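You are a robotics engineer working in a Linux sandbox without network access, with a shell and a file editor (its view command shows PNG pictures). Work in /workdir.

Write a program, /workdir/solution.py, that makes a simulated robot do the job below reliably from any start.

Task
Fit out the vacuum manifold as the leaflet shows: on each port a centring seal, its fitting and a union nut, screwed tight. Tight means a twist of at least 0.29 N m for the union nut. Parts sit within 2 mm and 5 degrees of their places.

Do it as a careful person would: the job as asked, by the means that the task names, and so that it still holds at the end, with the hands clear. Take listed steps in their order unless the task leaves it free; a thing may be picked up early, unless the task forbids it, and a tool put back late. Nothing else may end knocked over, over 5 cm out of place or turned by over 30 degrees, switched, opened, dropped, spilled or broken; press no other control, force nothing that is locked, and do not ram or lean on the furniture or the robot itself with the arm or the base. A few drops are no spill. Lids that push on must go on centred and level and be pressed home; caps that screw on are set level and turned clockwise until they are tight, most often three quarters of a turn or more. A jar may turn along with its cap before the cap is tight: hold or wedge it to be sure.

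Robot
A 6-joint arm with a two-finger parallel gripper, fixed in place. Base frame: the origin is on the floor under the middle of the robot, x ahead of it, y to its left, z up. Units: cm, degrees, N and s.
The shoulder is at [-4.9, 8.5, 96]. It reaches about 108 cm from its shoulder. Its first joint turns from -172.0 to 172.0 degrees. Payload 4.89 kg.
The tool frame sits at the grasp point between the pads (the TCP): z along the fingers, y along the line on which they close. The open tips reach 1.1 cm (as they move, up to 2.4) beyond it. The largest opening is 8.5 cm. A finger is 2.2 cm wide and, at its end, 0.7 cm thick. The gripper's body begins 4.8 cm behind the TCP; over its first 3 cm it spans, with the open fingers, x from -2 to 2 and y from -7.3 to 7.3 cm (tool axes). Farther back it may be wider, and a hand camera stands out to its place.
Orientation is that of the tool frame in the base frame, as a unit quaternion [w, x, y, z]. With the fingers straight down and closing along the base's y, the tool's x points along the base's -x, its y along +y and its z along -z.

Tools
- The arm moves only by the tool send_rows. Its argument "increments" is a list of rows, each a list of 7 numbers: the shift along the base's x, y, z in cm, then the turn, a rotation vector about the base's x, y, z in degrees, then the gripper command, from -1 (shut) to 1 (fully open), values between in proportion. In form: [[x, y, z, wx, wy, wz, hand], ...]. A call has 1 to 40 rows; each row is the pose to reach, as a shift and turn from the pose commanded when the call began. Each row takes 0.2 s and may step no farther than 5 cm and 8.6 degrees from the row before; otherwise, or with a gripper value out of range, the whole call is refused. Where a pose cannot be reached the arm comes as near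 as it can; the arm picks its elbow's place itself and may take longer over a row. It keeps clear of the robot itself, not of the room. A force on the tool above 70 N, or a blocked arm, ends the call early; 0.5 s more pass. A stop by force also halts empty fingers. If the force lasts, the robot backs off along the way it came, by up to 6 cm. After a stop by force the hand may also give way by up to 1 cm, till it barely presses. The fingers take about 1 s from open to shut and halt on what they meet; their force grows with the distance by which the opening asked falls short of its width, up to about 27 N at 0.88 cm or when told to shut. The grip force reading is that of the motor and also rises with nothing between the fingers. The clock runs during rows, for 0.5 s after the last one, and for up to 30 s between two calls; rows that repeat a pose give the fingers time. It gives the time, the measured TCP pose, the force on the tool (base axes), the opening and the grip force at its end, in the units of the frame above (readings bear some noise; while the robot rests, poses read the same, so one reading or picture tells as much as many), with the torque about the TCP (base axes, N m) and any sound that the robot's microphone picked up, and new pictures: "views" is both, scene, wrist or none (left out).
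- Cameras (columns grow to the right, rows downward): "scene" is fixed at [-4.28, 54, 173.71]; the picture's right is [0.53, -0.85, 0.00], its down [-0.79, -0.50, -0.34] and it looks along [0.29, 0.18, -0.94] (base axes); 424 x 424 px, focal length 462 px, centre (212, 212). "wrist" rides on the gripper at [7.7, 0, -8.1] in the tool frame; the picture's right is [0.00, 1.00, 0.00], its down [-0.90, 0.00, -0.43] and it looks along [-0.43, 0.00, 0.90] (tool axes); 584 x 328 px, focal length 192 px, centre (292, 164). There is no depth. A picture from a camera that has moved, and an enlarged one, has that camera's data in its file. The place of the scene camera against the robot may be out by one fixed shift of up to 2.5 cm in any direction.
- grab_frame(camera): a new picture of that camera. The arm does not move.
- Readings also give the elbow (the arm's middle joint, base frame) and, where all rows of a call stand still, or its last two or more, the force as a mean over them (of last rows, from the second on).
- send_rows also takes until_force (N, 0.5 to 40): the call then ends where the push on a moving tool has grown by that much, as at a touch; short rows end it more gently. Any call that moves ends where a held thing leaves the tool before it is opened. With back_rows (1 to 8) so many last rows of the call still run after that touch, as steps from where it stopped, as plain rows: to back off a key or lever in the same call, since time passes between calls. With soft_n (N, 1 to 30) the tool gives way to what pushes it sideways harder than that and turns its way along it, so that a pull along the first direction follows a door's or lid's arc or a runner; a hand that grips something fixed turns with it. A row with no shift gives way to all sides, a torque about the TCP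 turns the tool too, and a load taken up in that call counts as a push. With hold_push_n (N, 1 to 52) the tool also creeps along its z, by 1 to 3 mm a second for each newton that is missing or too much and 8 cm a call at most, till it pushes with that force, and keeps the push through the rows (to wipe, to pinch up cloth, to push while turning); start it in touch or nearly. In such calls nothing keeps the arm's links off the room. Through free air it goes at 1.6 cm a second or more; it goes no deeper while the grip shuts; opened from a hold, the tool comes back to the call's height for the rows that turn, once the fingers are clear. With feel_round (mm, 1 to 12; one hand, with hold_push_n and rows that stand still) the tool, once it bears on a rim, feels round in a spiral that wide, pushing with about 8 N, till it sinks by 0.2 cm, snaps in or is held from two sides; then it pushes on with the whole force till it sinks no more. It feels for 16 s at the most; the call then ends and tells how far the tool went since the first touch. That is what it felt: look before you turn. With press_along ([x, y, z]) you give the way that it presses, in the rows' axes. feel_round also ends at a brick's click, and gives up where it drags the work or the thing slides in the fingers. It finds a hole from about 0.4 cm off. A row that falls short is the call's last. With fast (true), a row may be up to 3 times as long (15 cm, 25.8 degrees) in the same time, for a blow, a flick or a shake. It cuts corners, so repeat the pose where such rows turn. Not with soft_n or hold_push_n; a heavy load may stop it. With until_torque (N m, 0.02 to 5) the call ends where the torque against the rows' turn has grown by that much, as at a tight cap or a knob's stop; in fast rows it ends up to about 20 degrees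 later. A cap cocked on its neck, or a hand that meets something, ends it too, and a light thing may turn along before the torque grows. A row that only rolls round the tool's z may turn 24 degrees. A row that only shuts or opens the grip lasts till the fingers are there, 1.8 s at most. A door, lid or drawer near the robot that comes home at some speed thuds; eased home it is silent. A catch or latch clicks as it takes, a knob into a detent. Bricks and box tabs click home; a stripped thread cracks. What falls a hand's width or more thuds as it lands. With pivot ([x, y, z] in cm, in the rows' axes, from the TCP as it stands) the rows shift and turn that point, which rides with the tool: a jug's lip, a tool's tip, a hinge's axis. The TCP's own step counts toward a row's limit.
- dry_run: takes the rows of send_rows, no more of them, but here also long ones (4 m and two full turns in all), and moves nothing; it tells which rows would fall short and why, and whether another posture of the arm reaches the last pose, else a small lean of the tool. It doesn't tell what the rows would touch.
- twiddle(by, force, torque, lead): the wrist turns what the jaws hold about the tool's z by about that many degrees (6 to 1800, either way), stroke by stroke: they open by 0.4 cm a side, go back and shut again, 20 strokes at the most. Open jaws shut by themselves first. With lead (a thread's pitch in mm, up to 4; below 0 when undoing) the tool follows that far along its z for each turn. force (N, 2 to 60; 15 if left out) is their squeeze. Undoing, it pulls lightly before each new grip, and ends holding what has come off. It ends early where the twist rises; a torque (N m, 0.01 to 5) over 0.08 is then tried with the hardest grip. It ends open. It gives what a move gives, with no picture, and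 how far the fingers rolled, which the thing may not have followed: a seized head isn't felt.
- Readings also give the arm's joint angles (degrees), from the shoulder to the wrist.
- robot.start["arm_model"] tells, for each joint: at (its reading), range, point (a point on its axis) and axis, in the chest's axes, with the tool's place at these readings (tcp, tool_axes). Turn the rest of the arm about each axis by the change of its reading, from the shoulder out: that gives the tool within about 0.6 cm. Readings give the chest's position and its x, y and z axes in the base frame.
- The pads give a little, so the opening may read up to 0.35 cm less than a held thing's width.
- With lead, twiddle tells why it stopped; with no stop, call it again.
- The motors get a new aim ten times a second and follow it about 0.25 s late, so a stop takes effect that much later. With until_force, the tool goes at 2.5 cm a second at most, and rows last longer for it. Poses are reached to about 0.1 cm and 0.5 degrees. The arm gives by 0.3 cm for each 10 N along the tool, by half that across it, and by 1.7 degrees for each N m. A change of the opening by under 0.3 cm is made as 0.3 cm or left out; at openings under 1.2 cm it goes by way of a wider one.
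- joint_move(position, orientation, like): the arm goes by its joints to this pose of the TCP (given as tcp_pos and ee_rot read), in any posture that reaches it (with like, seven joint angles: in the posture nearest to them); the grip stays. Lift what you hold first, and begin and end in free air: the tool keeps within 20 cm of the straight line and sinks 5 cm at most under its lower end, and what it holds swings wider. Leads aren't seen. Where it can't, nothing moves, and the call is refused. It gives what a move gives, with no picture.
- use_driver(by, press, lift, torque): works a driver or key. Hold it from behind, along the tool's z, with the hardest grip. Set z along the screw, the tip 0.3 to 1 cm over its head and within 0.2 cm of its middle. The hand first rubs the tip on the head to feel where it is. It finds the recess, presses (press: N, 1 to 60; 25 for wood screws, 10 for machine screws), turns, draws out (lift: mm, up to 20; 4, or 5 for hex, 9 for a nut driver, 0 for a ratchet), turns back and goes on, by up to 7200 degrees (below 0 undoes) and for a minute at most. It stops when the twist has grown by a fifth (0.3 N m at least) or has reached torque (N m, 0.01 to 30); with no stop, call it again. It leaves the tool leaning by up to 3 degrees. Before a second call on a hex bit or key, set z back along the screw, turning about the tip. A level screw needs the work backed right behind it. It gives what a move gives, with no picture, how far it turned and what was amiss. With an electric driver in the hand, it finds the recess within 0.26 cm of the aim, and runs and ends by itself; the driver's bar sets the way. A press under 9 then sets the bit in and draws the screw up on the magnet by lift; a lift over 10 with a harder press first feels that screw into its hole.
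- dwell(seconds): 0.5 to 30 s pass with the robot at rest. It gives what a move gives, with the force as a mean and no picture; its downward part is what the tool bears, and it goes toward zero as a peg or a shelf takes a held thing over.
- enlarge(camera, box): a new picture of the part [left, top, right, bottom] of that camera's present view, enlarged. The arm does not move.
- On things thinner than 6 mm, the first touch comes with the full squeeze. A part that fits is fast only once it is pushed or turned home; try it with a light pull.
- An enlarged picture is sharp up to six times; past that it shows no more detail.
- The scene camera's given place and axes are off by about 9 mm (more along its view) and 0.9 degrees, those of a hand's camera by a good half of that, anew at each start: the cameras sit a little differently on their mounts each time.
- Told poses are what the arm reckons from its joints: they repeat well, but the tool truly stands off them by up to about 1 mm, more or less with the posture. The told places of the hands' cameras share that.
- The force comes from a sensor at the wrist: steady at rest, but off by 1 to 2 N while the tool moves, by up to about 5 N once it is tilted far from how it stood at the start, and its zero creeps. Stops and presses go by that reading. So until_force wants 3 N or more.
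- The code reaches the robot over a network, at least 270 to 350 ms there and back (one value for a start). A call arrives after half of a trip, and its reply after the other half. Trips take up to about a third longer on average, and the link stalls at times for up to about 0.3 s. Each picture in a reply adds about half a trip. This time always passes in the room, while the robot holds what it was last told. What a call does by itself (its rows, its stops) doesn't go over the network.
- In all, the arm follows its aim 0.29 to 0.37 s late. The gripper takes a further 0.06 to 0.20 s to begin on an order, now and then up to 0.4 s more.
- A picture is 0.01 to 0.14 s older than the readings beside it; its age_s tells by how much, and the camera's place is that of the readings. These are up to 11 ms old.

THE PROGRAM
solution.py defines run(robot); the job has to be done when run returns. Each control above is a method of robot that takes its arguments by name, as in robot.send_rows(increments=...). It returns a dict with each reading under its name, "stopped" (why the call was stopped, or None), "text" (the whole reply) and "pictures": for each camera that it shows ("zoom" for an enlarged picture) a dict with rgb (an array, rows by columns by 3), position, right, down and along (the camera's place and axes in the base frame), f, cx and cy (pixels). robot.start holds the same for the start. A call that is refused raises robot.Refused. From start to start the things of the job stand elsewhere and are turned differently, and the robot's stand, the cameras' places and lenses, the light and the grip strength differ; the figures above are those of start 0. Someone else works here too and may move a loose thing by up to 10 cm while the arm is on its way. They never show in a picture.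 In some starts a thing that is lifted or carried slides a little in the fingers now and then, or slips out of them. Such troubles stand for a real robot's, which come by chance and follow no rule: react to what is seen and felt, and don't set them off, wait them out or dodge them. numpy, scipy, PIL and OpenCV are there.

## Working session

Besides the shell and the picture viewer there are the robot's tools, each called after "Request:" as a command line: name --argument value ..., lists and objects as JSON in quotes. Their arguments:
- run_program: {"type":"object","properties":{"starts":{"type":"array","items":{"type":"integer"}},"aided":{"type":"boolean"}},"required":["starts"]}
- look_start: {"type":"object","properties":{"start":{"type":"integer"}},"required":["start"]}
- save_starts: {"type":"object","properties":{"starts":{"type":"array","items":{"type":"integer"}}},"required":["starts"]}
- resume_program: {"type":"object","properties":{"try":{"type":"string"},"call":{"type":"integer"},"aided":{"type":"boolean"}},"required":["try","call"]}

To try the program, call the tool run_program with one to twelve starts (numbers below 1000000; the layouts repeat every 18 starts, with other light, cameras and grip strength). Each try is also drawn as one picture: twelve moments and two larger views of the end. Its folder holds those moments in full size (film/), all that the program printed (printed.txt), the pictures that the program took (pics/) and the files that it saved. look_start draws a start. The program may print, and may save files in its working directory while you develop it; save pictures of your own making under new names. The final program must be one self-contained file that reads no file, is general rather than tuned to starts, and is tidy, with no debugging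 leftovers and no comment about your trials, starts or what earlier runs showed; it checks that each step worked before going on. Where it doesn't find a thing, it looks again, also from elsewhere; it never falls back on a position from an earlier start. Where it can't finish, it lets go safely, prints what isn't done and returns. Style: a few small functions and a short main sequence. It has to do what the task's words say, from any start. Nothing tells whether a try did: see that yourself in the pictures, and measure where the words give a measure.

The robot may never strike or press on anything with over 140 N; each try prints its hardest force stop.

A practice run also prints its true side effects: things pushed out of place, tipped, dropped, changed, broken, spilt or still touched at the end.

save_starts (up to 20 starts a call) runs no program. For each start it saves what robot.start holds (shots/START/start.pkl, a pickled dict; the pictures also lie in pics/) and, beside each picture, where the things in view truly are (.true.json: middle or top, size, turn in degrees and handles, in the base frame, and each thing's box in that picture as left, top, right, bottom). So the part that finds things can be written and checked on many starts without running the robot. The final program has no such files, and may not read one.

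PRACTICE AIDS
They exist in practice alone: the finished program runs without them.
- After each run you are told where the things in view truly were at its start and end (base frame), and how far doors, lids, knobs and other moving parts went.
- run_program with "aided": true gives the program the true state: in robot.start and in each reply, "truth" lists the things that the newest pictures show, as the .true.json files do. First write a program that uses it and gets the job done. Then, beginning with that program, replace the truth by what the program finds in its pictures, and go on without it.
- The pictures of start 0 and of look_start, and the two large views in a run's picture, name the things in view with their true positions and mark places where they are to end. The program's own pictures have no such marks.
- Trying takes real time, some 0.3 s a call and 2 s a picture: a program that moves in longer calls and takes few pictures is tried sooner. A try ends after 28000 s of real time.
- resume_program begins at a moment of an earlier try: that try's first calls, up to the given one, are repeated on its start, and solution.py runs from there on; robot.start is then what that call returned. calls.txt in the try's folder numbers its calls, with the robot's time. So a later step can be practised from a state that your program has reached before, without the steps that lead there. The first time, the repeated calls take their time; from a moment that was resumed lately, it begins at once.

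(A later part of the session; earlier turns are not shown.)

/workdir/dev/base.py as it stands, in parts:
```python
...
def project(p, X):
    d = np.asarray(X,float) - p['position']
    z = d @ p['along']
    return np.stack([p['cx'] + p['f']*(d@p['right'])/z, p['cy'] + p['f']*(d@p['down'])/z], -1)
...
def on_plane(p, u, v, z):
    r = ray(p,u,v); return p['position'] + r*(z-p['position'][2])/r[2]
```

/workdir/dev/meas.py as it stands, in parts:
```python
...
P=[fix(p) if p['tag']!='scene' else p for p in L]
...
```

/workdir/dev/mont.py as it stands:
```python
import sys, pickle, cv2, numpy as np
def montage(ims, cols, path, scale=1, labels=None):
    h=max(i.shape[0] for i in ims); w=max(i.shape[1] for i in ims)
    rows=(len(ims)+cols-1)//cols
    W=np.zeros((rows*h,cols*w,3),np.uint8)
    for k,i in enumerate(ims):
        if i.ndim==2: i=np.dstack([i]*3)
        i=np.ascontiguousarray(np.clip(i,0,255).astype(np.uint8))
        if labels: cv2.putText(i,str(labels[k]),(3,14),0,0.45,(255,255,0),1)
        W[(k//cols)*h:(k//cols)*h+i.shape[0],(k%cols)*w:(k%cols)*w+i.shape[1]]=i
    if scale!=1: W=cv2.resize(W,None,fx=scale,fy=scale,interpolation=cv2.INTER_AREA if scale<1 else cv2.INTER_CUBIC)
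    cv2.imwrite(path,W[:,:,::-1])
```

Request:
run_program --starts '[0,1,2,3,4,5,6,7,8,9,10,11]' --aided true

```text
start 0: the program ran to its end; ended at 12 s after 7 calls; force stops 0; side effects: none; picture: runs/009_start0/film.png
truly, at the start (base frame, cm): centring seal middle [10.3, 62.6, 75.7], turned 35.0 degrees; blue gauge head middle [-12.7, 82.2, 77.7], turned -108.0 degrees; centring seal middle [15.6, 66.3, 75.7], turned 35.0 degrees; hose nozzle middle [18.5, 91.6, 76.7], turned 13.0 degrees; centring seal middle [21.0, 70.0, 75.7], turned 35.0 degrees; red vent valve middle [-9.0, 88.4, 76.8], turned -76.0 degrees; union nut middle [33.0, 74.4, 75.2], turned 49.0 degrees; union nut middle [35.1, 87.1, 75.2], turned -67.0 degrees; union nut middle [31.9, 63.5, 75.2], turned 13.0 degrees; seal rest middle [15.6, 66.3, 74.6], turned 35.0 degrees
truly, at the end (base frame, cm): centring seal middle [10.3, 62.6, 75.7], turned 35.0 degrees; blue gauge head middle [-12.7, 82.2, 77.7], turned -108.0 degrees; centring seal middle [15.6, 66.3, 75.7], turned 35.0 degrees; hose nozzle middle [18.5, 91.6, 76.7], turned 13.0 degrees; centring seal middle [21.0, 70.0, 75.7], turned 35.0 degrees; red vent valve middle [-9.0, 88.4, 76.8], turned -76.0 degrees; union nut middle [33.0, 74.4, 75.2], turned 49.0 degrees; union nut middle [35.1, 87.1, 75.2], turned -67.0 degrees; union nut middle [31.9, 63.5, 75.2], turned 13.0 degrees; seal rest middle [15.6, 66.3, 74.6], turned 35.0 degrees

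start 1: the program ran to its end; ended at 12 s after 7 calls; force stops 0; side effects: none; picture: runs/009_start1/film.png
truly, at the start (base frame, cm): centring seal middle [6.6, 52.9, 75.7], turned -3.0 degrees; blue gauge head middle [-8.2, 87.1, 77.7], turned 92.0 degrees; centring seal middle [13.1, 52.6, 75.7], turned -3.0 degrees; hose nozzle middle [18.9, 57.6, 76.7], turned 93.0 degrees; centring seal middle [19.6, 52.3, 75.7], turned -3.0 degrees; red vent valve middle [-7.0, 47.3, 76.8], turned 87.0 degrees; union nut middle [47.1, 62.2, 75.2], turned -179.0 degrees; union nut middle [29.4, 45.4, 75.2], turned -151.0 degrees; union nut middle [34.4, 55.5, 75.2], turned -71.0 degrees; seal rest middle [13.1, 52.6, 74.6], turned -3.0 degrees
truly, at the end (base frame, cm): centring seal middle [6.6, 52.9, 75.7], turned -3.0 degrees; blue gauge head middle [-8.2, 87.1, 77.7], turned 92.0 degrees; centring seal middle [13.1, 52.6, 75.7], turned -3.0 degrees; hose nozzle middle [18.9, 57.6, 76.7], turned 93.0 degrees; centring seal middle [19.6, 52.3, 75.7], turned -3.0 degrees; red vent valve middle [-7.0, 47.3, 76.8], turned 87.0 degrees; union nut middle [47.1, 62.2, 75.2], turned -179.0 degrees; union nut middle [29.4, 45.4, 75.2], turned -151.0 degrees; union nut middle [34.4, 55.5, 75.2], turned -71.0 degrees; leaflet middle [22.1, 85.7, 87.3], turned -5.0 degrees; seal rest middle [13.1, 52.6, 74.6], turned -3.0 degrees

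start 2: the program ran to its end; ended at 11 s after 7 calls; force stops 0; side effects: none; picture: runs/009_start2/film.png
truly, at the start (base frame, cm): centring seal middle [29.4, 44.0, 75.7], turned -28.0 degrees; blue gauge head middle [57.6, 53.8, 77.7], turned 152.0 degrees; centring seal middle [35.2, 41.0, 75.7], turned -28.0 degrees; hose nozzle middle [29.4, 77.2, 76.7], turned 177.0 degrees; centring seal middle [40.9, 37.9, 75.7], turned -28.0 degrees; red vent valve middle [20.4, 78.0, 76.8], turned 165.0 degrees; union nut middle [48.5, 25.4, 75.2], turned 54.0 degrees; union nut middle [81.6, 39.3, 75.2], turned -138.0 degrees; union nut middle [57.8, 28.0, 75.2], turned 164.0 degrees; seal rest middle [35.2, 41.0, 74.6], turned -28.0 degrees
truly, at the end (base frame, cm): centring seal middle [29.4, 44.0, 75.7], turned -28.0 degrees; blue gauge head middle [57.6, 53.8, 77.7], turned 152.0 degrees; centring seal middle [35.2, 41.0, 75.7], turned -28.0 degrees; hose nozzle middle [29.4, 77.2, 76.7], turned 177.0 degrees; centring seal middle [40.9, 37.9, 75.7], turned -28.0 degrees; red vent valve middle [20.4, 78.0, 76.8], turned 165.0 degrees; union nut middle [48.5, 25.4, 75.2], turned 54.0 degrees; union nut middle [81.6, 39.3, 75.2], turned -138.0 degrees; union nut middle [57.8, 28.0, 75.2], turned 164.0 degrees

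start 3: the program ran to its end; ended at 12 s after 7 calls; force stops 0; side effects: none; picture: runs/009_start3/film.png
truly, at the start (base frame, cm): centring seal middle [7.2, 53.0, 75.7], turned 22.0 degrees; blue gauge head middle [-10.4, 60.8, 77.7], turned -25.0 degrees; centring seal middle [13.2, 55.4, 75.7], turned 22.0 degrees; hose nozzle middle [-10.7, 53.7, 76.7], turned -137.0 degrees; centring seal middle [19.2, 57.8, 75.7], turned 22.0 degrees; red vent valve middle [11.8, 45.3, 76.8], turned -42.0 degrees; union nut middle [37.6, 56.1, 75.2], turned 82.0 degrees; union nut middle [29.0, 50.3, 75.2], turned 50.0 degrees; union nut middle [36.4, 64.9, 75.2], turned 19.0 degrees
truly, at the end (base frame, cm): centring seal middle [7.2, 53.0, 75.7], turned 22.0 degrees; blue gauge head middle [-10.4, 60.8, 77.7], turned -25.0 degrees; centring seal middle [13.2, 55.4, 75.7], turned 22.0 degrees; hose nozzle middle [-10.7, 53.7, 76.7], turned -137.0 degrees; centring seal middle [19.2, 57.8, 75.7], turned 22.0 degrees; red vent valve middle [11.8, 45.3, 76.8], turned -42.0 degrees; union nut middle [37.6, 56.1, 75.2], turned 82.0 degrees; union nut middle [29.0, 50.3, 75.2], turned 50.0 degrees; union nut middle [36.4, 64.9, 75.2], turned 19.0 degrees; leaflet middle [13.6, 89.0, 87.3], turned -2.0 degrees; seal rest middle [13.2, 55.4, 74.6], turned 22.0 degrees

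start 4: the program ran to its end; ended at 13 s after 7 calls; force stops 0; side effects: none; picture: runs/009_start4/film.png
truly, at the start (base frame, cm): centring seal middle [10.4, 45.2, 75.7], turned 19.0 degrees; blue gauge head middle [-1.1, 42.0, 77.7], turned 173.0 degrees; centring seal middle [16.6, 47.3, 75.7], turned 19.0 degrees; hose nozzle middle [-13.4, 65.8, 76.7], turned 32.0 degrees; centring seal middle [22.7, 49.4, 75.7], turned 19.0 degrees; red vent valve middle [-1.6, 69.5, 76.8], turned 37.0 degrees; union nut middle [28.7, 56.7, 75.2], turned -58.0 degrees; union nut middle [36.7, 82.3, 75.2], turned 96.0 degrees; union nut middle [41.9, 56.5, 75.2], turned 164.0 degrees
truly, at the end (base frame, cm): centring seal middle [10.4, 45.2, 75.7], turned 19.0 degrees; blue gauge head middle [-1.1, 42.0, 77.7], turned 173.0 degrees; centring seal middle [16.6, 47.3, 75.7], turned 19.0 degrees; hose nozzle middle [-13.4, 65.8, 76.7], turned 32.0 degrees; centring seal middle [22.7, 49.4, 75.7], turned 19.0 degrees; red vent valve middle [-1.6, 69.5, 76.8], turned 37.0 degrees; union nut middle [28.7, 56.7, 75.2], turned -58.0 degrees; union nut middle [36.7, 82.3, 75.2], turned 96.0 degrees; union nut middle [41.9, 56.5, 75.2], turned 164.0 degrees

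start 5: the program ran to its end; ended at 12 s after 7 calls; force stops 0; side effects: none; picture: runs/009_start5/film.png
truly, at the start (base frame, cm): centring seal middle [0.0, 56.7, 75.7], turned -2.0 degrees; blue gauge head middle [18.4, 81.7, 77.7], turned -80.0 degrees; centring seal middle [6.5, 56.5, 75.7], turned -2.0 degrees; hose nozzle middle [-12.9, 64.5, 76.7], turned -173.0 degrees; centring seal middle [13.0, 56.3, 75.7], turned -2.0 degrees; red vent valve middle [-4.6, 63.7, 76.8], turned 164.0 degrees; union nut middle [32.0, 58.9, 75.2], turned -57.0 degrees; union nut middle [42.1, 78.8, 75.2], turned -68.0 degrees; union nut middle [42.7, 65.4, 75.2], turned 145.0 degrees
truly, at the end (base frame, cm): centring seal middle [0.0, 56.7, 75.7], turned -2.0 degrees; blue gauge head middle [18.4, 81.7, 77.7], turned -80.0 degrees; centring seal middle [6.5, 56.5, 75.7], turned -2.0 degrees; hose nozzle middle [-12.9, 64.5, 76.7], turned -173.0 degrees; centring seal middle [13.0, 56.3, 75.7], turned -2.0 degrees; red vent valve middle [-4.6, 63.7, 76.8], turned 164.0 degrees; union nut middle [32.0, 58.9, 75.2], turned -57.0 degrees; union nut middle [42.1, 78.8, 75.2], turned -68.0 degrees; union nut middle [42.7, 65.4, 75.2], turned 145.0 degrees; seal rest middle [6.5, 56.5, 74.6], turned -2.0 degrees

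start 6: the program ran to its end; ended at 12 s after 7 calls; force stops 0; side effects: none; picture: runs/009_start6/film.png
truly, at the start (base frame, cm): centring seal middle [20.2, 62.5, 75.7], turned 11.0 degrees; blue gauge head middle [-23.6, 78.4, 77.7], turned 161.0 degrees; centring seal middle [26.6, 63.7, 75.7], turned 11.0 degrees; hose nozzle middle [11.5, 52.3, 76.7], turned 160.0 degrees; centring seal middle [33.0, 65.0, 75.7], turned 11.0 degrees; red vent valve middle [15.3, 83.1, 76.8], turned 124.0 degrees; union nut middle [41.7, 62.1, 75.2], turned 48.0 degrees; union nut middle [23.4, 83.6, 75.2], turned -161.0 degrees; union nut middle [41.4, 74.8, 75.2], turned 178.0 degrees
truly, at the end (base frame, cm): centring seal middle [20.2, 62.5, 75.7], turned 11.0 degrees; blue gauge head middle [-23.6, 78.4, 77.7], turned 161.0 degrees; centring seal middle [26.6, 63.7, 75.7], turned 11.0 degrees; hose nozzle middle [11.5, 52.3, 76.7], turned 160.0 degrees; centring seal middle [33.0, 65.0, 75.7], turned 11.0 degrees; red vent valve middle [15.3, 83.1, 76.8], turned 124.0 degrees; union nut middle [41.7, 62.1, 75.2], turned 48.0 degrees; union nut middle [23.4, 83.6, 75.2], turned -161.0 degrees; union nut middle [41.4, 74.8, 75.2], turned 178.0 degrees; seal rest middle [26.6, 63.7, 74.6], turned 11.0 degrees; leaflet middle [20.7, 99.6, 87.3], turned -2.0 degrees

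start 7: the program ran to its end; ended at 11 s after 7 calls; force stops 0; side effects: none; picture: runs/009_start7/film.png
truly, at the start (base frame, cm): centring seal middle [39.1, 53.6, 75.7], turned -76.0 degrees; blue gauge head middle [44.9, 34.3, 77.7], turned 43.0 degrees; centring seal middle [40.6, 47.3, 75.7], turned -76.0 degrees; hose nozzle middle [60.9, 61.1, 76.7], turned -87.0 degrees; centring seal middle [42.2, 40.9, 75.7], turned -76.0 degrees; red vent valve middle [36.0, 64.0, 76.8], turned -46.0 degrees; union nut middle [76.0, 35.7, 75.2], turned 169.0 degrees; union nut middle [56.5, 22.5, 75.2], turned -131.0 degrees; union nut middle [64.1, 27.5, 75.2], turned -54.0 degrees; seal rest middle [40.6, 47.3, 74.6], turned -76.0 degrees
truly, at the end (base frame, cm): centring seal middle [39.1, 53.6, 75.7], turned -76.0 degrees; blue gauge head middle [44.9, 34.3, 77.7], turned 43.0 degrees; centring seal middle [40.6, 47.3, 75.7], turned -76.0 degrees; hose nozzle middle [60.9, 61.1, 76.7], turned -87.0 degrees; centring seal middle [42.2, 40.9, 75.7], turned -76.0 degrees; red vent valve middle [36.0, 64.0, 76.8], turned -46.0 degrees; union nut middle [76.0, 35.7, 75.2], turned 169.0 degrees; union nut middle [56.5, 22.5, 75.2], turned -131.0 degrees; union nut middle [64.1, 27.5, 75.2], turned -54.0 degrees; seal rest middle [40.6, 47.3, 74.6], turned -76.0 degrees

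start 8: the program ran to its end; ended at 12 s after 7 calls; force stops 0; side effects: none; picture: runs/009_start8/film.png
truly, at the start (base frame, cm): centring seal middle [5.2, 55.1, 75.7], turned -1.0 degrees; blue gauge head middle [-8.4, 63.3, 77.7], turned 48.0 degrees; centring seal middle [11.7, 54.9, 75.7], turned -1.0 degrees; hose nozzle middle [-7.8, 74.1, 76.7], turned -85.0 degrees; centring seal middle [18.2, 54.8, 75.7], turned -1.0 degrees; red vent valve middle [4.0, 45.6, 76.8], turned 128.0 degrees; union nut middle [36.7, 61.9, 75.2], turned -3.0 degrees; union nut middle [35.6, 76.2, 75.2], turned -169.0 degrees; union nut middle [29.3, 52.7, 75.2], turned 34.0 degrees; seal rest middle [11.7, 54.9, 74.6], turned -1.0 degrees; leaflet middle [13.4, 92.6, 87.3], turned 6.0 degrees
truly, at the end (base frame, cm): centring seal middle [5.2, 55.1, 75.7], turned -1.0 degrees; blue gauge head middle [-8.4, 63.3, 77.7], turned 48.0 degrees; centring seal middle [11.7, 54.9, 75.7], turned -1.0 degrees; hose nozzle middle [-7.8, 74.1, 76.7], turned -85.0 degrees; centring seal middle [18.2, 54.8, 75.7], turned -1.0 degrees; red vent valve middle [4.0, 45.6, 76.8], turned 128.0 degrees; union nut middle [36.7, 61.9, 75.2], turned -3.0 degrees; union nut middle [35.6, 76.2, 75.2], turned -169.0 degrees; union nut middle [29.3, 52.7, 75.2], turned 34.0 degrees; seal rest middle [11.7, 54.9, 74.6], turned -1.0 degrees; leaflet middle [13.4, 92.6, 87.3], turned 6.0 degrees

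start 9: the program ran to its end; ended at 12 s after 7 calls; force stops 0; side effects: none; picture: runs/009_start9/film.png
truly, at the start (base frame, cm): centring seal middle [9.6, 63.9, 75.7], turned 9.0 degrees; blue gauge head middle [-19.5, 89.4, 77.7], turned -174.0 degrees; centring seal middle [16.0, 64.9, 75.7], turned 9.0 degrees; hose nozzle middle [-0.6, 63.6, 76.7], turned -80.0 degrees; centring seal middle [22.5, 65.8, 75.7], turned 9.0 degrees; red vent valve middle [-14.8, 79.5, 76.8], turned 41.0 degrees; union nut middle [9.6, 74.9, 75.2], turned 168.0 degrees; union nut middle [33.2, 63.9, 75.2], turned -138.0 degrees; union nut middle [37.4, 77.0, 75.2], turned 178.0 degrees
truly, at the end (base frame, cm): centring seal middle [9.6, 63.9, 75.7], turned 9.0 degrees; blue gauge head middle [-19.5, 89.4, 77.7], turned -174.0 degrees; centring seal middle [16.0, 64.9, 75.7], turned 9.0 degrees; hose nozzle middle [-0.6, 63.6, 76.7], turned -80.0 degrees; centring seal middle [22.5, 65.8, 75.7], turned 9.0 degrees; red vent valve middle [-14.8, 79.5, 76.8], turned 41.0 degrees; union nut middle [9.6, 74.9, 75.2], turned 168.0 degrees; union nut middle [33.2, 63.9, 75.2], turned -138.0 degrees; union nut middle [37.4, 77.0, 75.2], turned 178.0 degrees; seal rest middle [16.0, 64.9, 74.6], turned 9.0 degrees

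start 10: the program ran to its end; ended at 13 s after 7 calls; force stops 0; side effects: none; picture: runs/009_start10/film.png
truly, at the start (base frame, cm): centring seal middle [27.5, 39.0, 75.7], turned -30.0 degrees; blue gauge head middle [24.7, 78.9, 77.7], turned 20.0 degrees; centring seal middle [33.1, 35.7, 75.7], turned -30.0 degrees; hose nozzle middle [28.1, 65.7, 76.7], turned -91.0 degrees; centring seal middle [38.7, 32.4, 75.7], turned -30.0 degrees; red vent valve middle [39.1, 44.4, 76.8], turned -111.0 degrees; union nut middle [71.9, 28.2, 75.2], turned 157.0 degrees; union nut middle [51.7, 54.5, 75.2], turned -15.0 degrees; union nut middle [47.1, 29.0, 75.2], turned 8.0 degrees
truly, at the end (base frame, cm): centring seal middle [27.5, 39.0, 75.7], turned -30.0 degrees; blue gauge head middle [24.7, 78.9, 77.7], turned 20.0 degrees; centring seal middle [33.1, 35.7, 75.7], turned -30.0 degrees; hose nozzle middle [28.1, 65.7, 76.7], turned -91.0 degrees; centring seal middle [38.7, 32.4, 75.7], turned -30.0 degrees; red vent valve middle [39.1, 44.4, 76.8], turned -111.0 degrees; union nut middle [71.9, 28.2, 75.2], turned 157.0 degrees; union nut middle [51.7, 54.5, 75.2], turned -15.0 degrees; union nut middle [47.1, 29.0, 75.2], turned 8.0 degrees

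start 11: the program ran to its end; ended at 12 s after 7 calls; force stops 0; side effects: none; picture: runs/009_start11/film.png
truly, at the start (base frame, cm): centring seal middle [9.9, 62.0, 75.7], turned -3.0 degrees; blue gauge head middle [-14.5, 72.6, 77.7], turned 132.0 degrees; centring seal middle [16.4, 61.6, 75.7], turned -3.0 degrees; hose nozzle middle [2.3, 60.2, 76.7], turned 156.0 degrees; centring seal middle [22.9, 61.3, 75.7], turned -3.0 degrees; red vent valve middle [-10.5, 88.5, 76.8], turned -35.0 degrees; union nut middle [16.2, 69.6, 75.2], turned -4.0 degrees; union nut middle [9.8, 85.5, 75.2], turned -20.0 degrees; union nut middle [34.4, 73.0, 75.2], turned -115.0 degrees; seal rest middle [16.4, 61.6, 74.6], turned -3.0 degrees
truly, at the end (base frame, cm): centring seal middle [9.9, 62.0, 75.7], turned -3.0 degrees; blue gauge head middle [-14.5, 72.6, 77.7], turned 132.0 degrees; centring seal middle [16.4, 61.6, 75.7], turned -3.0 degrees; hose nozzle middle [2.3, 60.2, 76.7], turned 156.0 degrees; centring seal middle [22.9, 61.3, 75.7], turned -3.0 degrees; red vent valve middle [-10.5, 88.5, 76.8], turned -35.0 degrees; union nut middle [16.2, 69.6, 75.2], turned -4.0 degrees; union nut middle [9.8, 85.5, 75.2], turned -20.0 degrees; union nut middle [34.4, 73.0, 75.2], turned -115.0 degrees; seal rest middle [16.4, 61.6, 74.6], turned -3.0 degrees
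```

Request:
run_program --starts '[12,13,14,15,16,17]' --aided true

```text
start 12: the program ran to its end; ended at 47 s after 32 calls; force stops 0; side effects: none; picture: runs/010_start12/film.png
truly, at the start (base frame, cm): centring seal middle [14.0, 57.6, 75.7], turned 4.0 degrees; blue gauge head middle [-9.3, 50.1, 77.7], turned -109.0 degrees; centring seal middle [20.5, 58.1, 75.7], turned 4.0 degrees; hose nozzle middle [3.5, 50.9, 76.7], turned -50.0 degrees; centring seal middle [27.0, 58.6, 75.7], turned 4.0 degrees; red vent valve middle [-15.4, 74.7, 76.8], turned -161.0 degrees; union nut middle [36.0, 46.7, 75.2], turned 53.0 degrees; union nut middle [23.3, 47.2, 75.2], turned -171.0 degrees; union nut middle [36.4, 56.4, 75.2], turned 1.0 degrees; seal rest middle [20.5, 58.1, 74.6], turned 4.0 degrees
truly, at the end (base frame, cm): centring seal middle [14.0, 57.6, 75.7], turned 4.0 degrees; blue gauge head middle [-9.3, 50.1, 77.7], turned -109.0 degrees; centring seal middle [20.5, 58.1, 75.7], turned 4.0 degrees; centring seal middle [27.0, 58.6, 75.7], turned 4.0 degrees; red vent valve middle [-15.4, 74.7, 76.8], turned -161.0 degrees; union nut middle [36.0, 46.7, 75.2], turned 53.0 degrees; union nut middle [23.3, 47.2, 75.2], turned -171.0 degrees; union nut middle [36.4, 56.4, 75.2], turned 1.0 degrees; leaflet middle [4.3, 93.1, 87.3], turned -9.0 degrees; seal rest middle [20.5, 58.1, 74.6], turned 4.0 degrees
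[0, 0, 0, 0, 0, 0] [-4.91, 67.81, 107.98] [9.43e+01 2.40e-01 9.00e-02]
[0, 0, 0, 0, 0, 0] [-4.91, 67.82, 107.98] [9.43e+01 3.20e-01 1.00e-02]
[0, 0, 0, 0, 0, 0] [-4.91, 67.82, 107.98] [9.43e+01 3.20e-01 1.00e-02]
[0, 0, 0, 0, 0, 0] [-4.91, 67.81, 107.98] [9.43e+01 3.20e-01 1.00e-02]
[0, 0, -0.1, 0, 0, 0] [-4.94, 67.81, 107.89] [9.43e+01 2.40e-01 9.00e-02]
[0, 0, -0.1, 0, 0, 0] [-4.93, 67.83, 107.8] [9.43e+01 2.40e-01 9.00e-02]
[0, 0, -0.1, 0, 0, 0] [-4.95, 67.82, 107.68] [9.43e+01 2.40e-01 9.00e-02]
[0, 0, -0.1, 0, 0, 0] [-4.95, 67.83, 107.68] [9.43e+01 2.40e-01 9.00e-02]
[0, 0, -2, 0, 0, 0] [-4.95, 67.86, 105.66] [9.43e+01 3.20e-01 1.00e-02]
[0, 0, -2, 0, 0, 0] [-4.94, 67.82, 103.61] [9.43e+01 2.40e-01 9.00e-02]
[0, 0, -2, 0, 0, 0] [-4.95, 67.83, 101.62] [9.43e+01 2.40e-01 9.00e-02]
[0, 0, -2, 0, 0, 0] [-4.93, 67.82, 99.64] [9.43e+01 2.40e-01 9.00e-02]
[0, 0, 0, 0, 0, 3] [-4.93, 67.82, 99.66] [97.22  0.24  0.1 ]
[0, 0, 0, 0, 0, 3] [-4.93, 67.82, 99.65] [1.0039e+02 2.3000e-01 1.0000e-01]
[0, 0, 0, 0, 0, 3] [-4.93, 67.82, 99.65] [103.24   0.23   0.11]
[0, 0, 0, 0, 0, 3] [-4.93, 67.82, 99.65] [1.0626e+02 3.2000e-01 5.0000e-02]
[0, 0, 0, 0, 0, 0] [-4.93, 67.82, 99.65] [1.0626e+02 3.2000e-01 5.0000e-02]
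[0, 0, 0, 0, 0, 0] [-4.93, 67.82, 99.65] [1.0626e+02 3.2000e-01 5.0000e-02]
0.5 [-4.93, 67.82, 99.65] [1.0626e+02 3.2000e-01 5.0000e-02] 6.44 36.6
0 [-4.93, 67.82, 99.65] [1.0626e+02 3.2000e-01 5.0000e-02] 4.24 38.3
0.5 [-4.93, 67.82, 99.65] [1.0626e+02 3.2000e-01 5.0000e-02] 6.44 40.2
-1 [-4.93, 67.82, 99.65] [1.0626e+02 3.2000e-01 5.0000e-02] 0.0 42.4
[-4.93, 67.82, 99.65] [1.0626e+02 3.2000e-01 5.0000e-02] [-0.06, 0.05, 0.02] [0.3, 0.4, -0.1]
[-4.93, 67.82, 99.65] [1.0626e+02 3.2000e-01 5.0000e-02] [-0.07, 0.06, 0.02] [0.5, 0.5, -0.1]
[-4.93, 67.82, 99.65] [1.0626e+02 3.2000e-01 5.0000e-02] [-0.04, 0.08, 0.02] [0.6, 0.2, -0.2]
dict_keys(['stopped', 'text', 't', 'tcp_pos', 'ee_rot', 'wrist_force', 'mean force', 'moment', 'gripper_width', 'grip_force', 'joint angles', 'elbow', 'chest position', 'chest axes', 'truth', 'pictures'])

start 13: the program ran to its end; ended at 12 s after 7 calls; force stops 0; side effects: none; picture: runs/010_start13/film.png
truly, at the start (base frame, cm): centring seal middle [4.8, 52.1, 75.7], turned -9.0 degrees; blue gauge head middle [-30.1, 71.5, 77.7], turned 166.0 degrees; centring seal middle [11.2, 51.1, 75.7], turned -9.0 degrees; hose nozzle middle [-15.4, 51.9, 76.7], turned -105.0 degrees; centring seal middle [17.6, 50.0, 75.7], turned -9.0 degrees; red vent valve middle [-38.6, 72.9, 76.8], turned -98.0 degrees; union nut middle [29.8, 82.3, 75.2], turned 135.0 degrees; union nut middle [-2.6, 74.1, 75.2], turned 154.0 degrees; union nut middle [29.4, 67.2, 75.2], turned 142.0 degrees; seal rest middle [11.2, 51.1, 74.6], turned -9.0 degrees
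truly, at the end (base frame, cm): blue gauge head middle [-30.1, 71.5, 77.7], turned 166.0 degrees; centring seal middle [11.2, 51.1, 75.7], turned -9.0 degrees; hose nozzle middle [-15.4, 51.9, 76.7], turned -105.0 degrees; centring seal middle [17.6, 50.0, 75.7], turned -9.0 degrees; red vent valve middle [-38.6, 72.9, 76.8], turned -98.0 degrees; union nut middle [29.8, 82.3, 75.2], turned 135.0 degrees; union nut middle [-2.6, 74.1, 75.2], turned 154.0 degrees; union nut middle [29.4, 67.2, 75.2], turned 142.0 degrees; leaflet middle [-9.0, 91.8, 87.3], turned -7.0 degrees

start 14: the program ran to its end; ended at 12 s after 7 calls; force stops 0; side effects: none; picture: runs/010_start14/film.png
truly, at the start (base frame, cm): centring seal middle [5.2, 49.5, 75.7], turned -3.0 degrees; blue gauge head middle [-8.0, 65.9, 77.7], turned -113.0 degrees; centring seal middle [11.7, 49.2, 75.7], turned -3.0 degrees; hose nozzle middle [-15.5, 49.0, 76.7], turned 128.0 degrees; centring seal middle [18.2, 48.8, 75.7], turned -3.0 degrees; red vent valve middle [-7.7, 47.5, 76.8], turned -134.0 degrees; union nut middle [29.3, 41.1, 75.2], turned 62.0 degrees; union nut middle [47.2, 58.9, 75.2], turned -18.0 degrees; union nut middle [41.1, 82.2, 75.2], turned -60.0 degrees; seal rest middle [11.7, 49.2, 74.6], turned -3.0 degrees
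truly, at the end (base frame, cm): centring seal middle [5.2, 49.5, 75.7], turned -3.0 degrees; blue gauge head middle [-8.0, 65.9, 77.7], turned -113.0 degrees; centring seal middle [11.7, 49.2, 75.7], turned -3.0 degrees; hose nozzle middle [-15.5, 49.0, 76.7], turned 128.0 degrees; centring seal middle [18.2, 48.8, 75.7], turned -3.0 degrees; red vent valve middle [-7.7, 47.5, 76.8], turned -134.0 degrees; union nut middle [29.3, 41.1, 75.2], turned 62.0 degrees; union nut middle [47.2, 58.9, 75.2], turned -18.0 degrees; union nut middle [41.1, 82.2, 75.2], turned -60.0 degrees; leaflet middle [11.9, 89.6, 87.3], turned 3.0 degrees; seal rest middle [11.7, 49.2, 74.6], turned -3.0 degrees

start 15: the program ran to its end; ended at 12 s after 7 calls; force stops 0; side effects: none; picture: runs/010_start15/film.png
truly, at the start (base frame, cm): centring seal middle [16.3, 61.6, 75.7], turned -38.0 degrees; blue gauge head middle [-2.0, 60.0, 77.7], turned 88.0 degrees; centring seal middle [21.4, 57.6, 75.7], turned -38.0 degrees; hose nozzle middle [-13.7, 83.9, 76.7], turned 94.0 degrees; centring seal middle [26.5, 53.6, 75.7], turned -38.0 degrees; red vent valve middle [-11.1, 55.0, 76.8], turned -129.0 degrees; union nut middle [39.5, 59.3, 75.2], turned -154.0 degrees; union nut middle [27.3, 80.5, 75.2], turned 99.0 degrees; union nut middle [45.7, 75.3, 75.2], turned 155.0 degrees
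truly, at the end (base frame, cm): centring seal middle [16.3, 61.6, 75.7], turned -38.0 degrees; blue gauge head middle [-2.0, 60.0, 77.7], turned 88.0 degrees; centring seal middle [21.4, 57.6, 75.7], turned -38.0 degrees; hose nozzle middle [-13.7, 83.9, 76.7], turned 94.0 degrees; centring seal middle [26.5, 53.6, 75.7], turned -38.0 degrees; red vent valve middle [-11.1, 55.0, 76.8], turned -129.0 degrees; union nut middle [39.5, 59.3, 75.2], turned -154.0 degrees; union nut middle [27.3, 80.5, 75.2], turned 99.0 degrees; union nut middle [45.7, 75.3, 75.2], turned 155.0 degrees; leaflet middle [17.4, 96.1, 87.3], turned -4.0 degrees; seal rest middle [21.4, 57.6, 74.6], turned -38.0 degrees

start 16: the program ran to its end; ended at 12 s after 7 calls; force stops 0; side effects: none; picture: runs/010_start16/film.png
truly, at the start (base frame, cm): centring seal middle [34.8, 49.9, 75.7], turned -46.0 degrees; blue gauge head middle [27.1, 55.7, 77.7], turned 143.0 degrees; centring seal middle [39.4, 45.3, 75.7], turned -46.0 degrees; hose nozzle middle [25.8, 63.7, 76.7], turned -161.0 degrees; centring seal middle [43.9, 40.7, 75.7], turned -46.0 degrees; red vent valve middle [18.9, 61.2, 76.8], turned 168.0 degrees; union nut middle [49.4, 22.0, 75.2], turned 121.0 degrees; union nut middle [80.1, 28.8, 75.2], turned -106.0 degrees; union nut middle [62.2, 21.6, 75.2], turned -18.0 degrees; seal rest middle [39.4, 45.3, 74.6], turned -46.0 degrees
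truly, at the end (base frame, cm): centring seal middle [34.8, 49.9, 75.7], turned -46.0 degrees; blue gauge head middle [27.1, 55.7, 77.7], turned 143.0 degrees; centring seal middle [39.4, 45.3, 75.7], turned -46.0 degrees; hose nozzle middle [25.8, 63.7, 76.7], turned -161.0 degrees; centring seal middle [43.9, 40.7, 75.7], turned -46.0 degrees; red vent valve middle [18.9, 61.2, 76.8], turned 168.0 degrees; union nut middle [49.4, 22.0, 75.2], turned 121.0 degrees; union nut middle [80.1, 28.8, 75.2], turned -106.0 degrees; union nut middle [62.2, 21.6, 75.2], turned -18.0 degrees; seal rest middle [39.4, 45.3, 74.6], turned -46.0 degrees; leaflet middle [64.2, 65.9, 87.3], turned -51.0 degrees

start 17: the program ran to its end; ended at 12 s after 7 calls; force stops 0; side effects: none; picture: runs/010_start17/film.png
truly, at the start (base frame, cm): centring seal middle [32.4, 52.7, 75.7], turned -44.0 degrees; blue gauge head middle [53.2, 68.2, 77.7], turned 107.0 degrees; centring seal middle [37.1, 48.2, 75.7], turned -44.0 degrees; hose nozzle middle [45.4, 51.9, 76.7], turned 68.0 degrees; centring seal middle [41.7, 43.6, 75.7], turned -44.0 degrees; red vent valve middle [34.4, 80.9, 76.8], turned 179.0 degrees; union nut middle [48.6, 30.7, 75.2], turned -3.0 degrees; union nut middle [55.6, 37.4, 75.2], turned 51.0 degrees; union nut middle [86.3, 51.1, 75.2], turned -56.0 degrees
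truly, at the end (base frame, cm): centring seal middle [32.4, 52.7, 75.7], turned -44.0 degrees; blue gauge head middle [53.2, 68.2, 77.7], turned 107.0 degrees; centring seal middle [37.1, 48.2, 75.7], turned -44.0 degrees; hose nozzle middle [45.4, 51.9, 76.7], turned 68.0 degrees; centring seal middle [41.7, 43.6, 75.7], turned -44.0 degrees; red vent valve middle [34.4, 80.9, 76.8], turned 179.0 degrees; union nut middle [48.6, 30.7, 75.2], turned -3.0 degrees; union nut middle [55.6, 37.4, 75.2], turned 51.0 degrees; union nut middle [86.3, 51.1, 75.2], turned -56.0 degrees; seal rest middle [37.1, 48.2, 74.6], turned -44.0 degrees; leaflet middle [64.4, 77.1, 87.3], turned -45.0 degrees
```

```bash
cd /workdir; python3 -c "
import sys; sys.path.insert(0,'dev')
from mont import *
ims=[]
for s in range(18):
    L=pickle.load(open(f'runs/{9 if s<12 else 10:03d}_start{s}/log.pkl','rb')); ims.append(L[0]['rgb'][:250,60:524])
montage(ims,4,'pics/a.png',labels=list(range(18)))
"
```

```text
(no output)
```

View /workdir/pics/a.png

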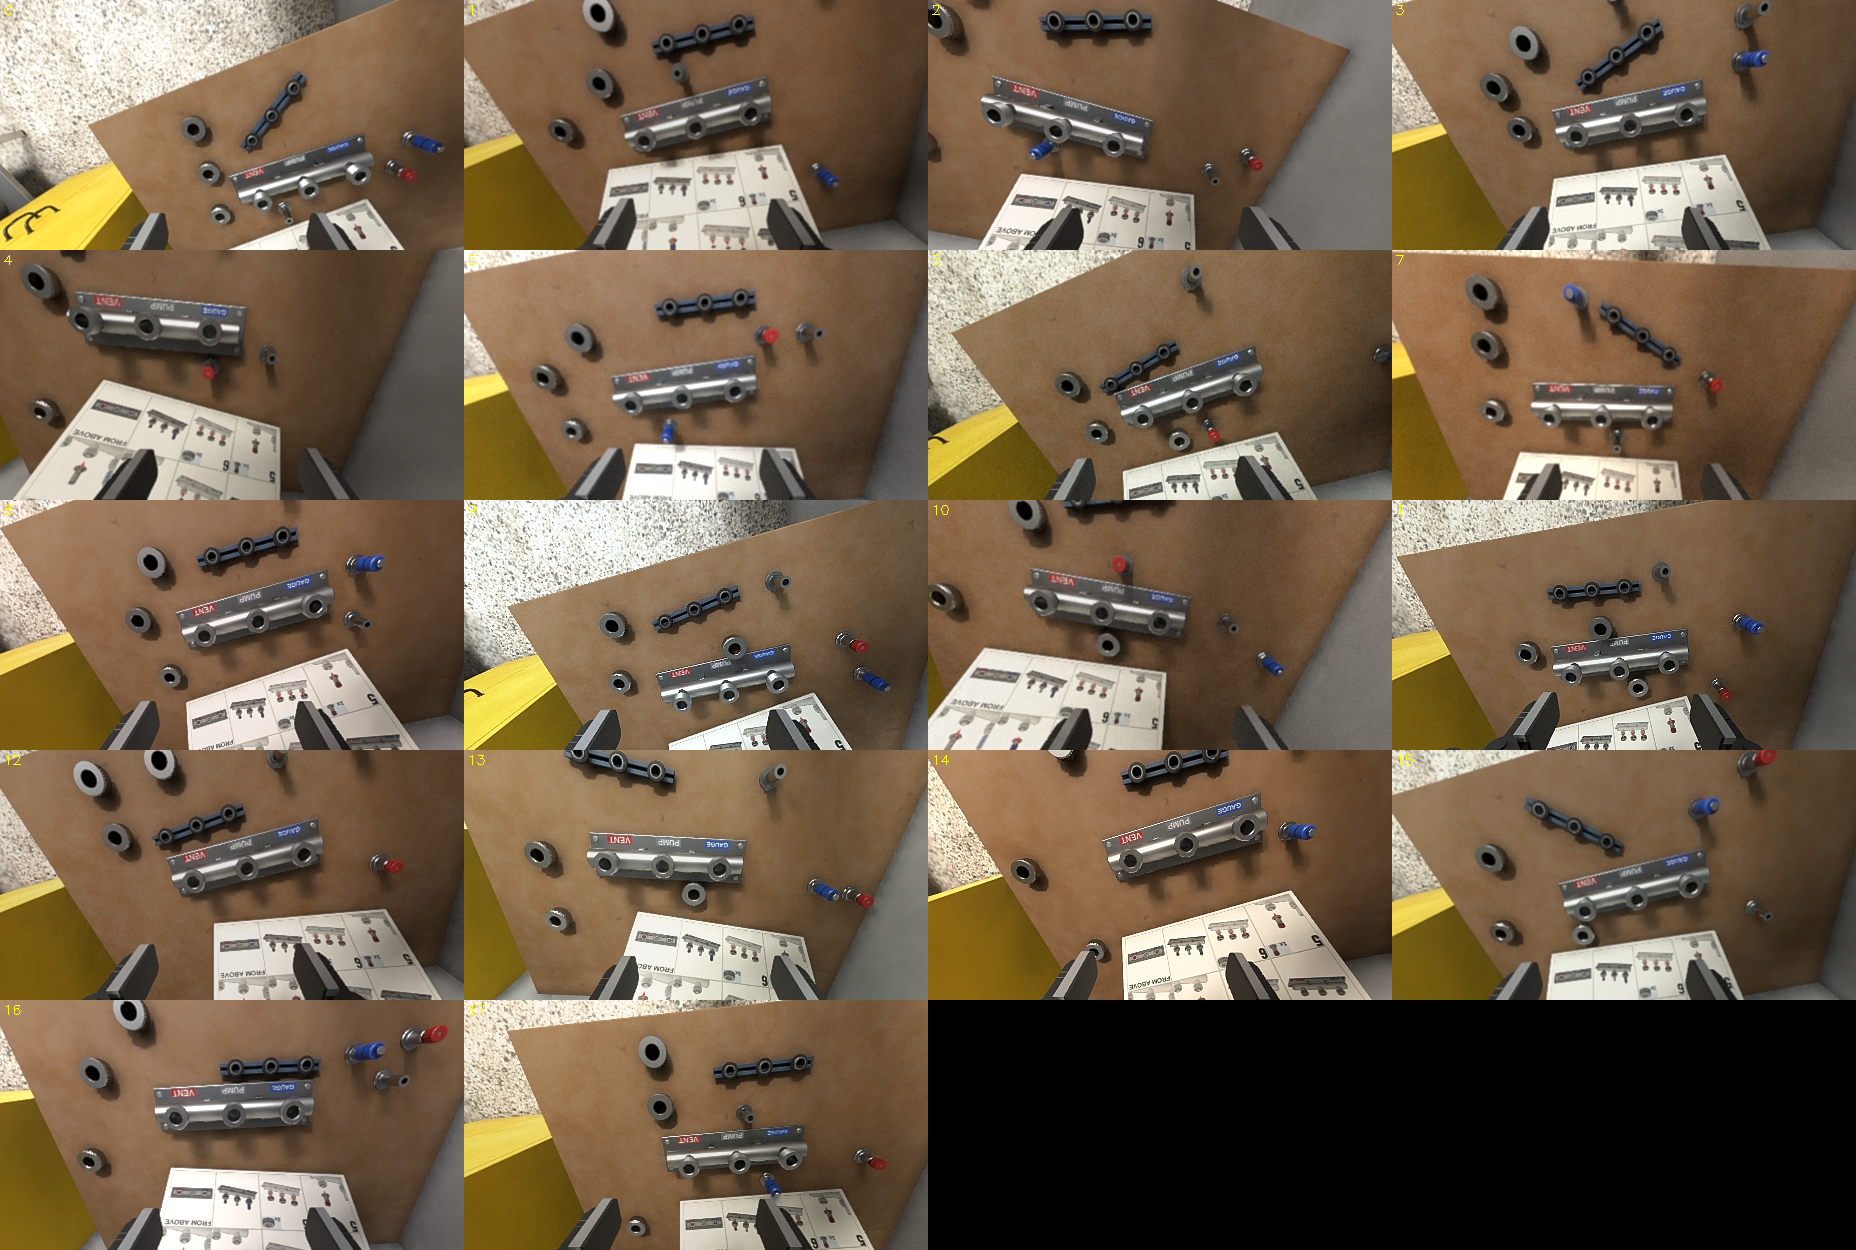

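```bash
cd /workdir; cat > dev/meas4.py <<'E'
from meas import *
def top(i,c,W,H,k=25):
    x,y=np.meshgrid(np.arange(-W,W,1/k),np.arange(H,-H,-1/k))
    X=np.stack([c[0]+x,c[1]+y,c[2]+0*x],-1)
    uv=(project(P[i],X)-0.5).astype(np.float32)
    im=cv2.remap(P[i]['rgb'],uv[...,0],uv[...,1],cv2.INTER_CUBIC); o=im.copy()
    for a in range(-W,W,2): cv2.line(o,((a+W)*k,0),((a+W)*k,2*H*k),(0,255,0)); cv2.putText(im,str(a),((a+W)*k,12),0,0.4,(0,255,0))
    for a in range(-H,H,2): cv2.line(o,(0,(H-a)*k),(2*W*k,(H-a)*k),(0,255,0)); cv2.putText(im,str(a),(0,(H-a)*k),0,0.4,(0,255,0))
    return cv2.addWeighted(im,0.75,o,0.25,0)
montage([top(3,(13.05,66.97,74.4),18,12),top(6,(13.05,66.97,74.4),18,12),top(3,(13.05,66.97,76.9),18,12),top(7,(13.05,66.97,76.9),18,12)],2,'pics/a.png')
# leaflet corners
for uv in [(6,[(411,521-328)]),]: pass
print(on_plane(P[6],411,193,74),on_plane(P[7],695-584,369-328,74))
E
python3 dev/meas4.py; grep -h -o '{"name": "leaflet[^}]*}' shots/8/pics/000_scene.true.json
```

```text
[24.14129549 80.4954969  74.        ] [23.74503163 80.47392965 74.        ]
{"name": "leaflet", "centre": [13.4, 92.6, 87.3], "size": [42.0, 19.3, 26.5], "yaw": 6.0, "tilt": 0, "foot_top_z": [74.0, 100.5], "box": [196, 0, 424, 171]}
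```

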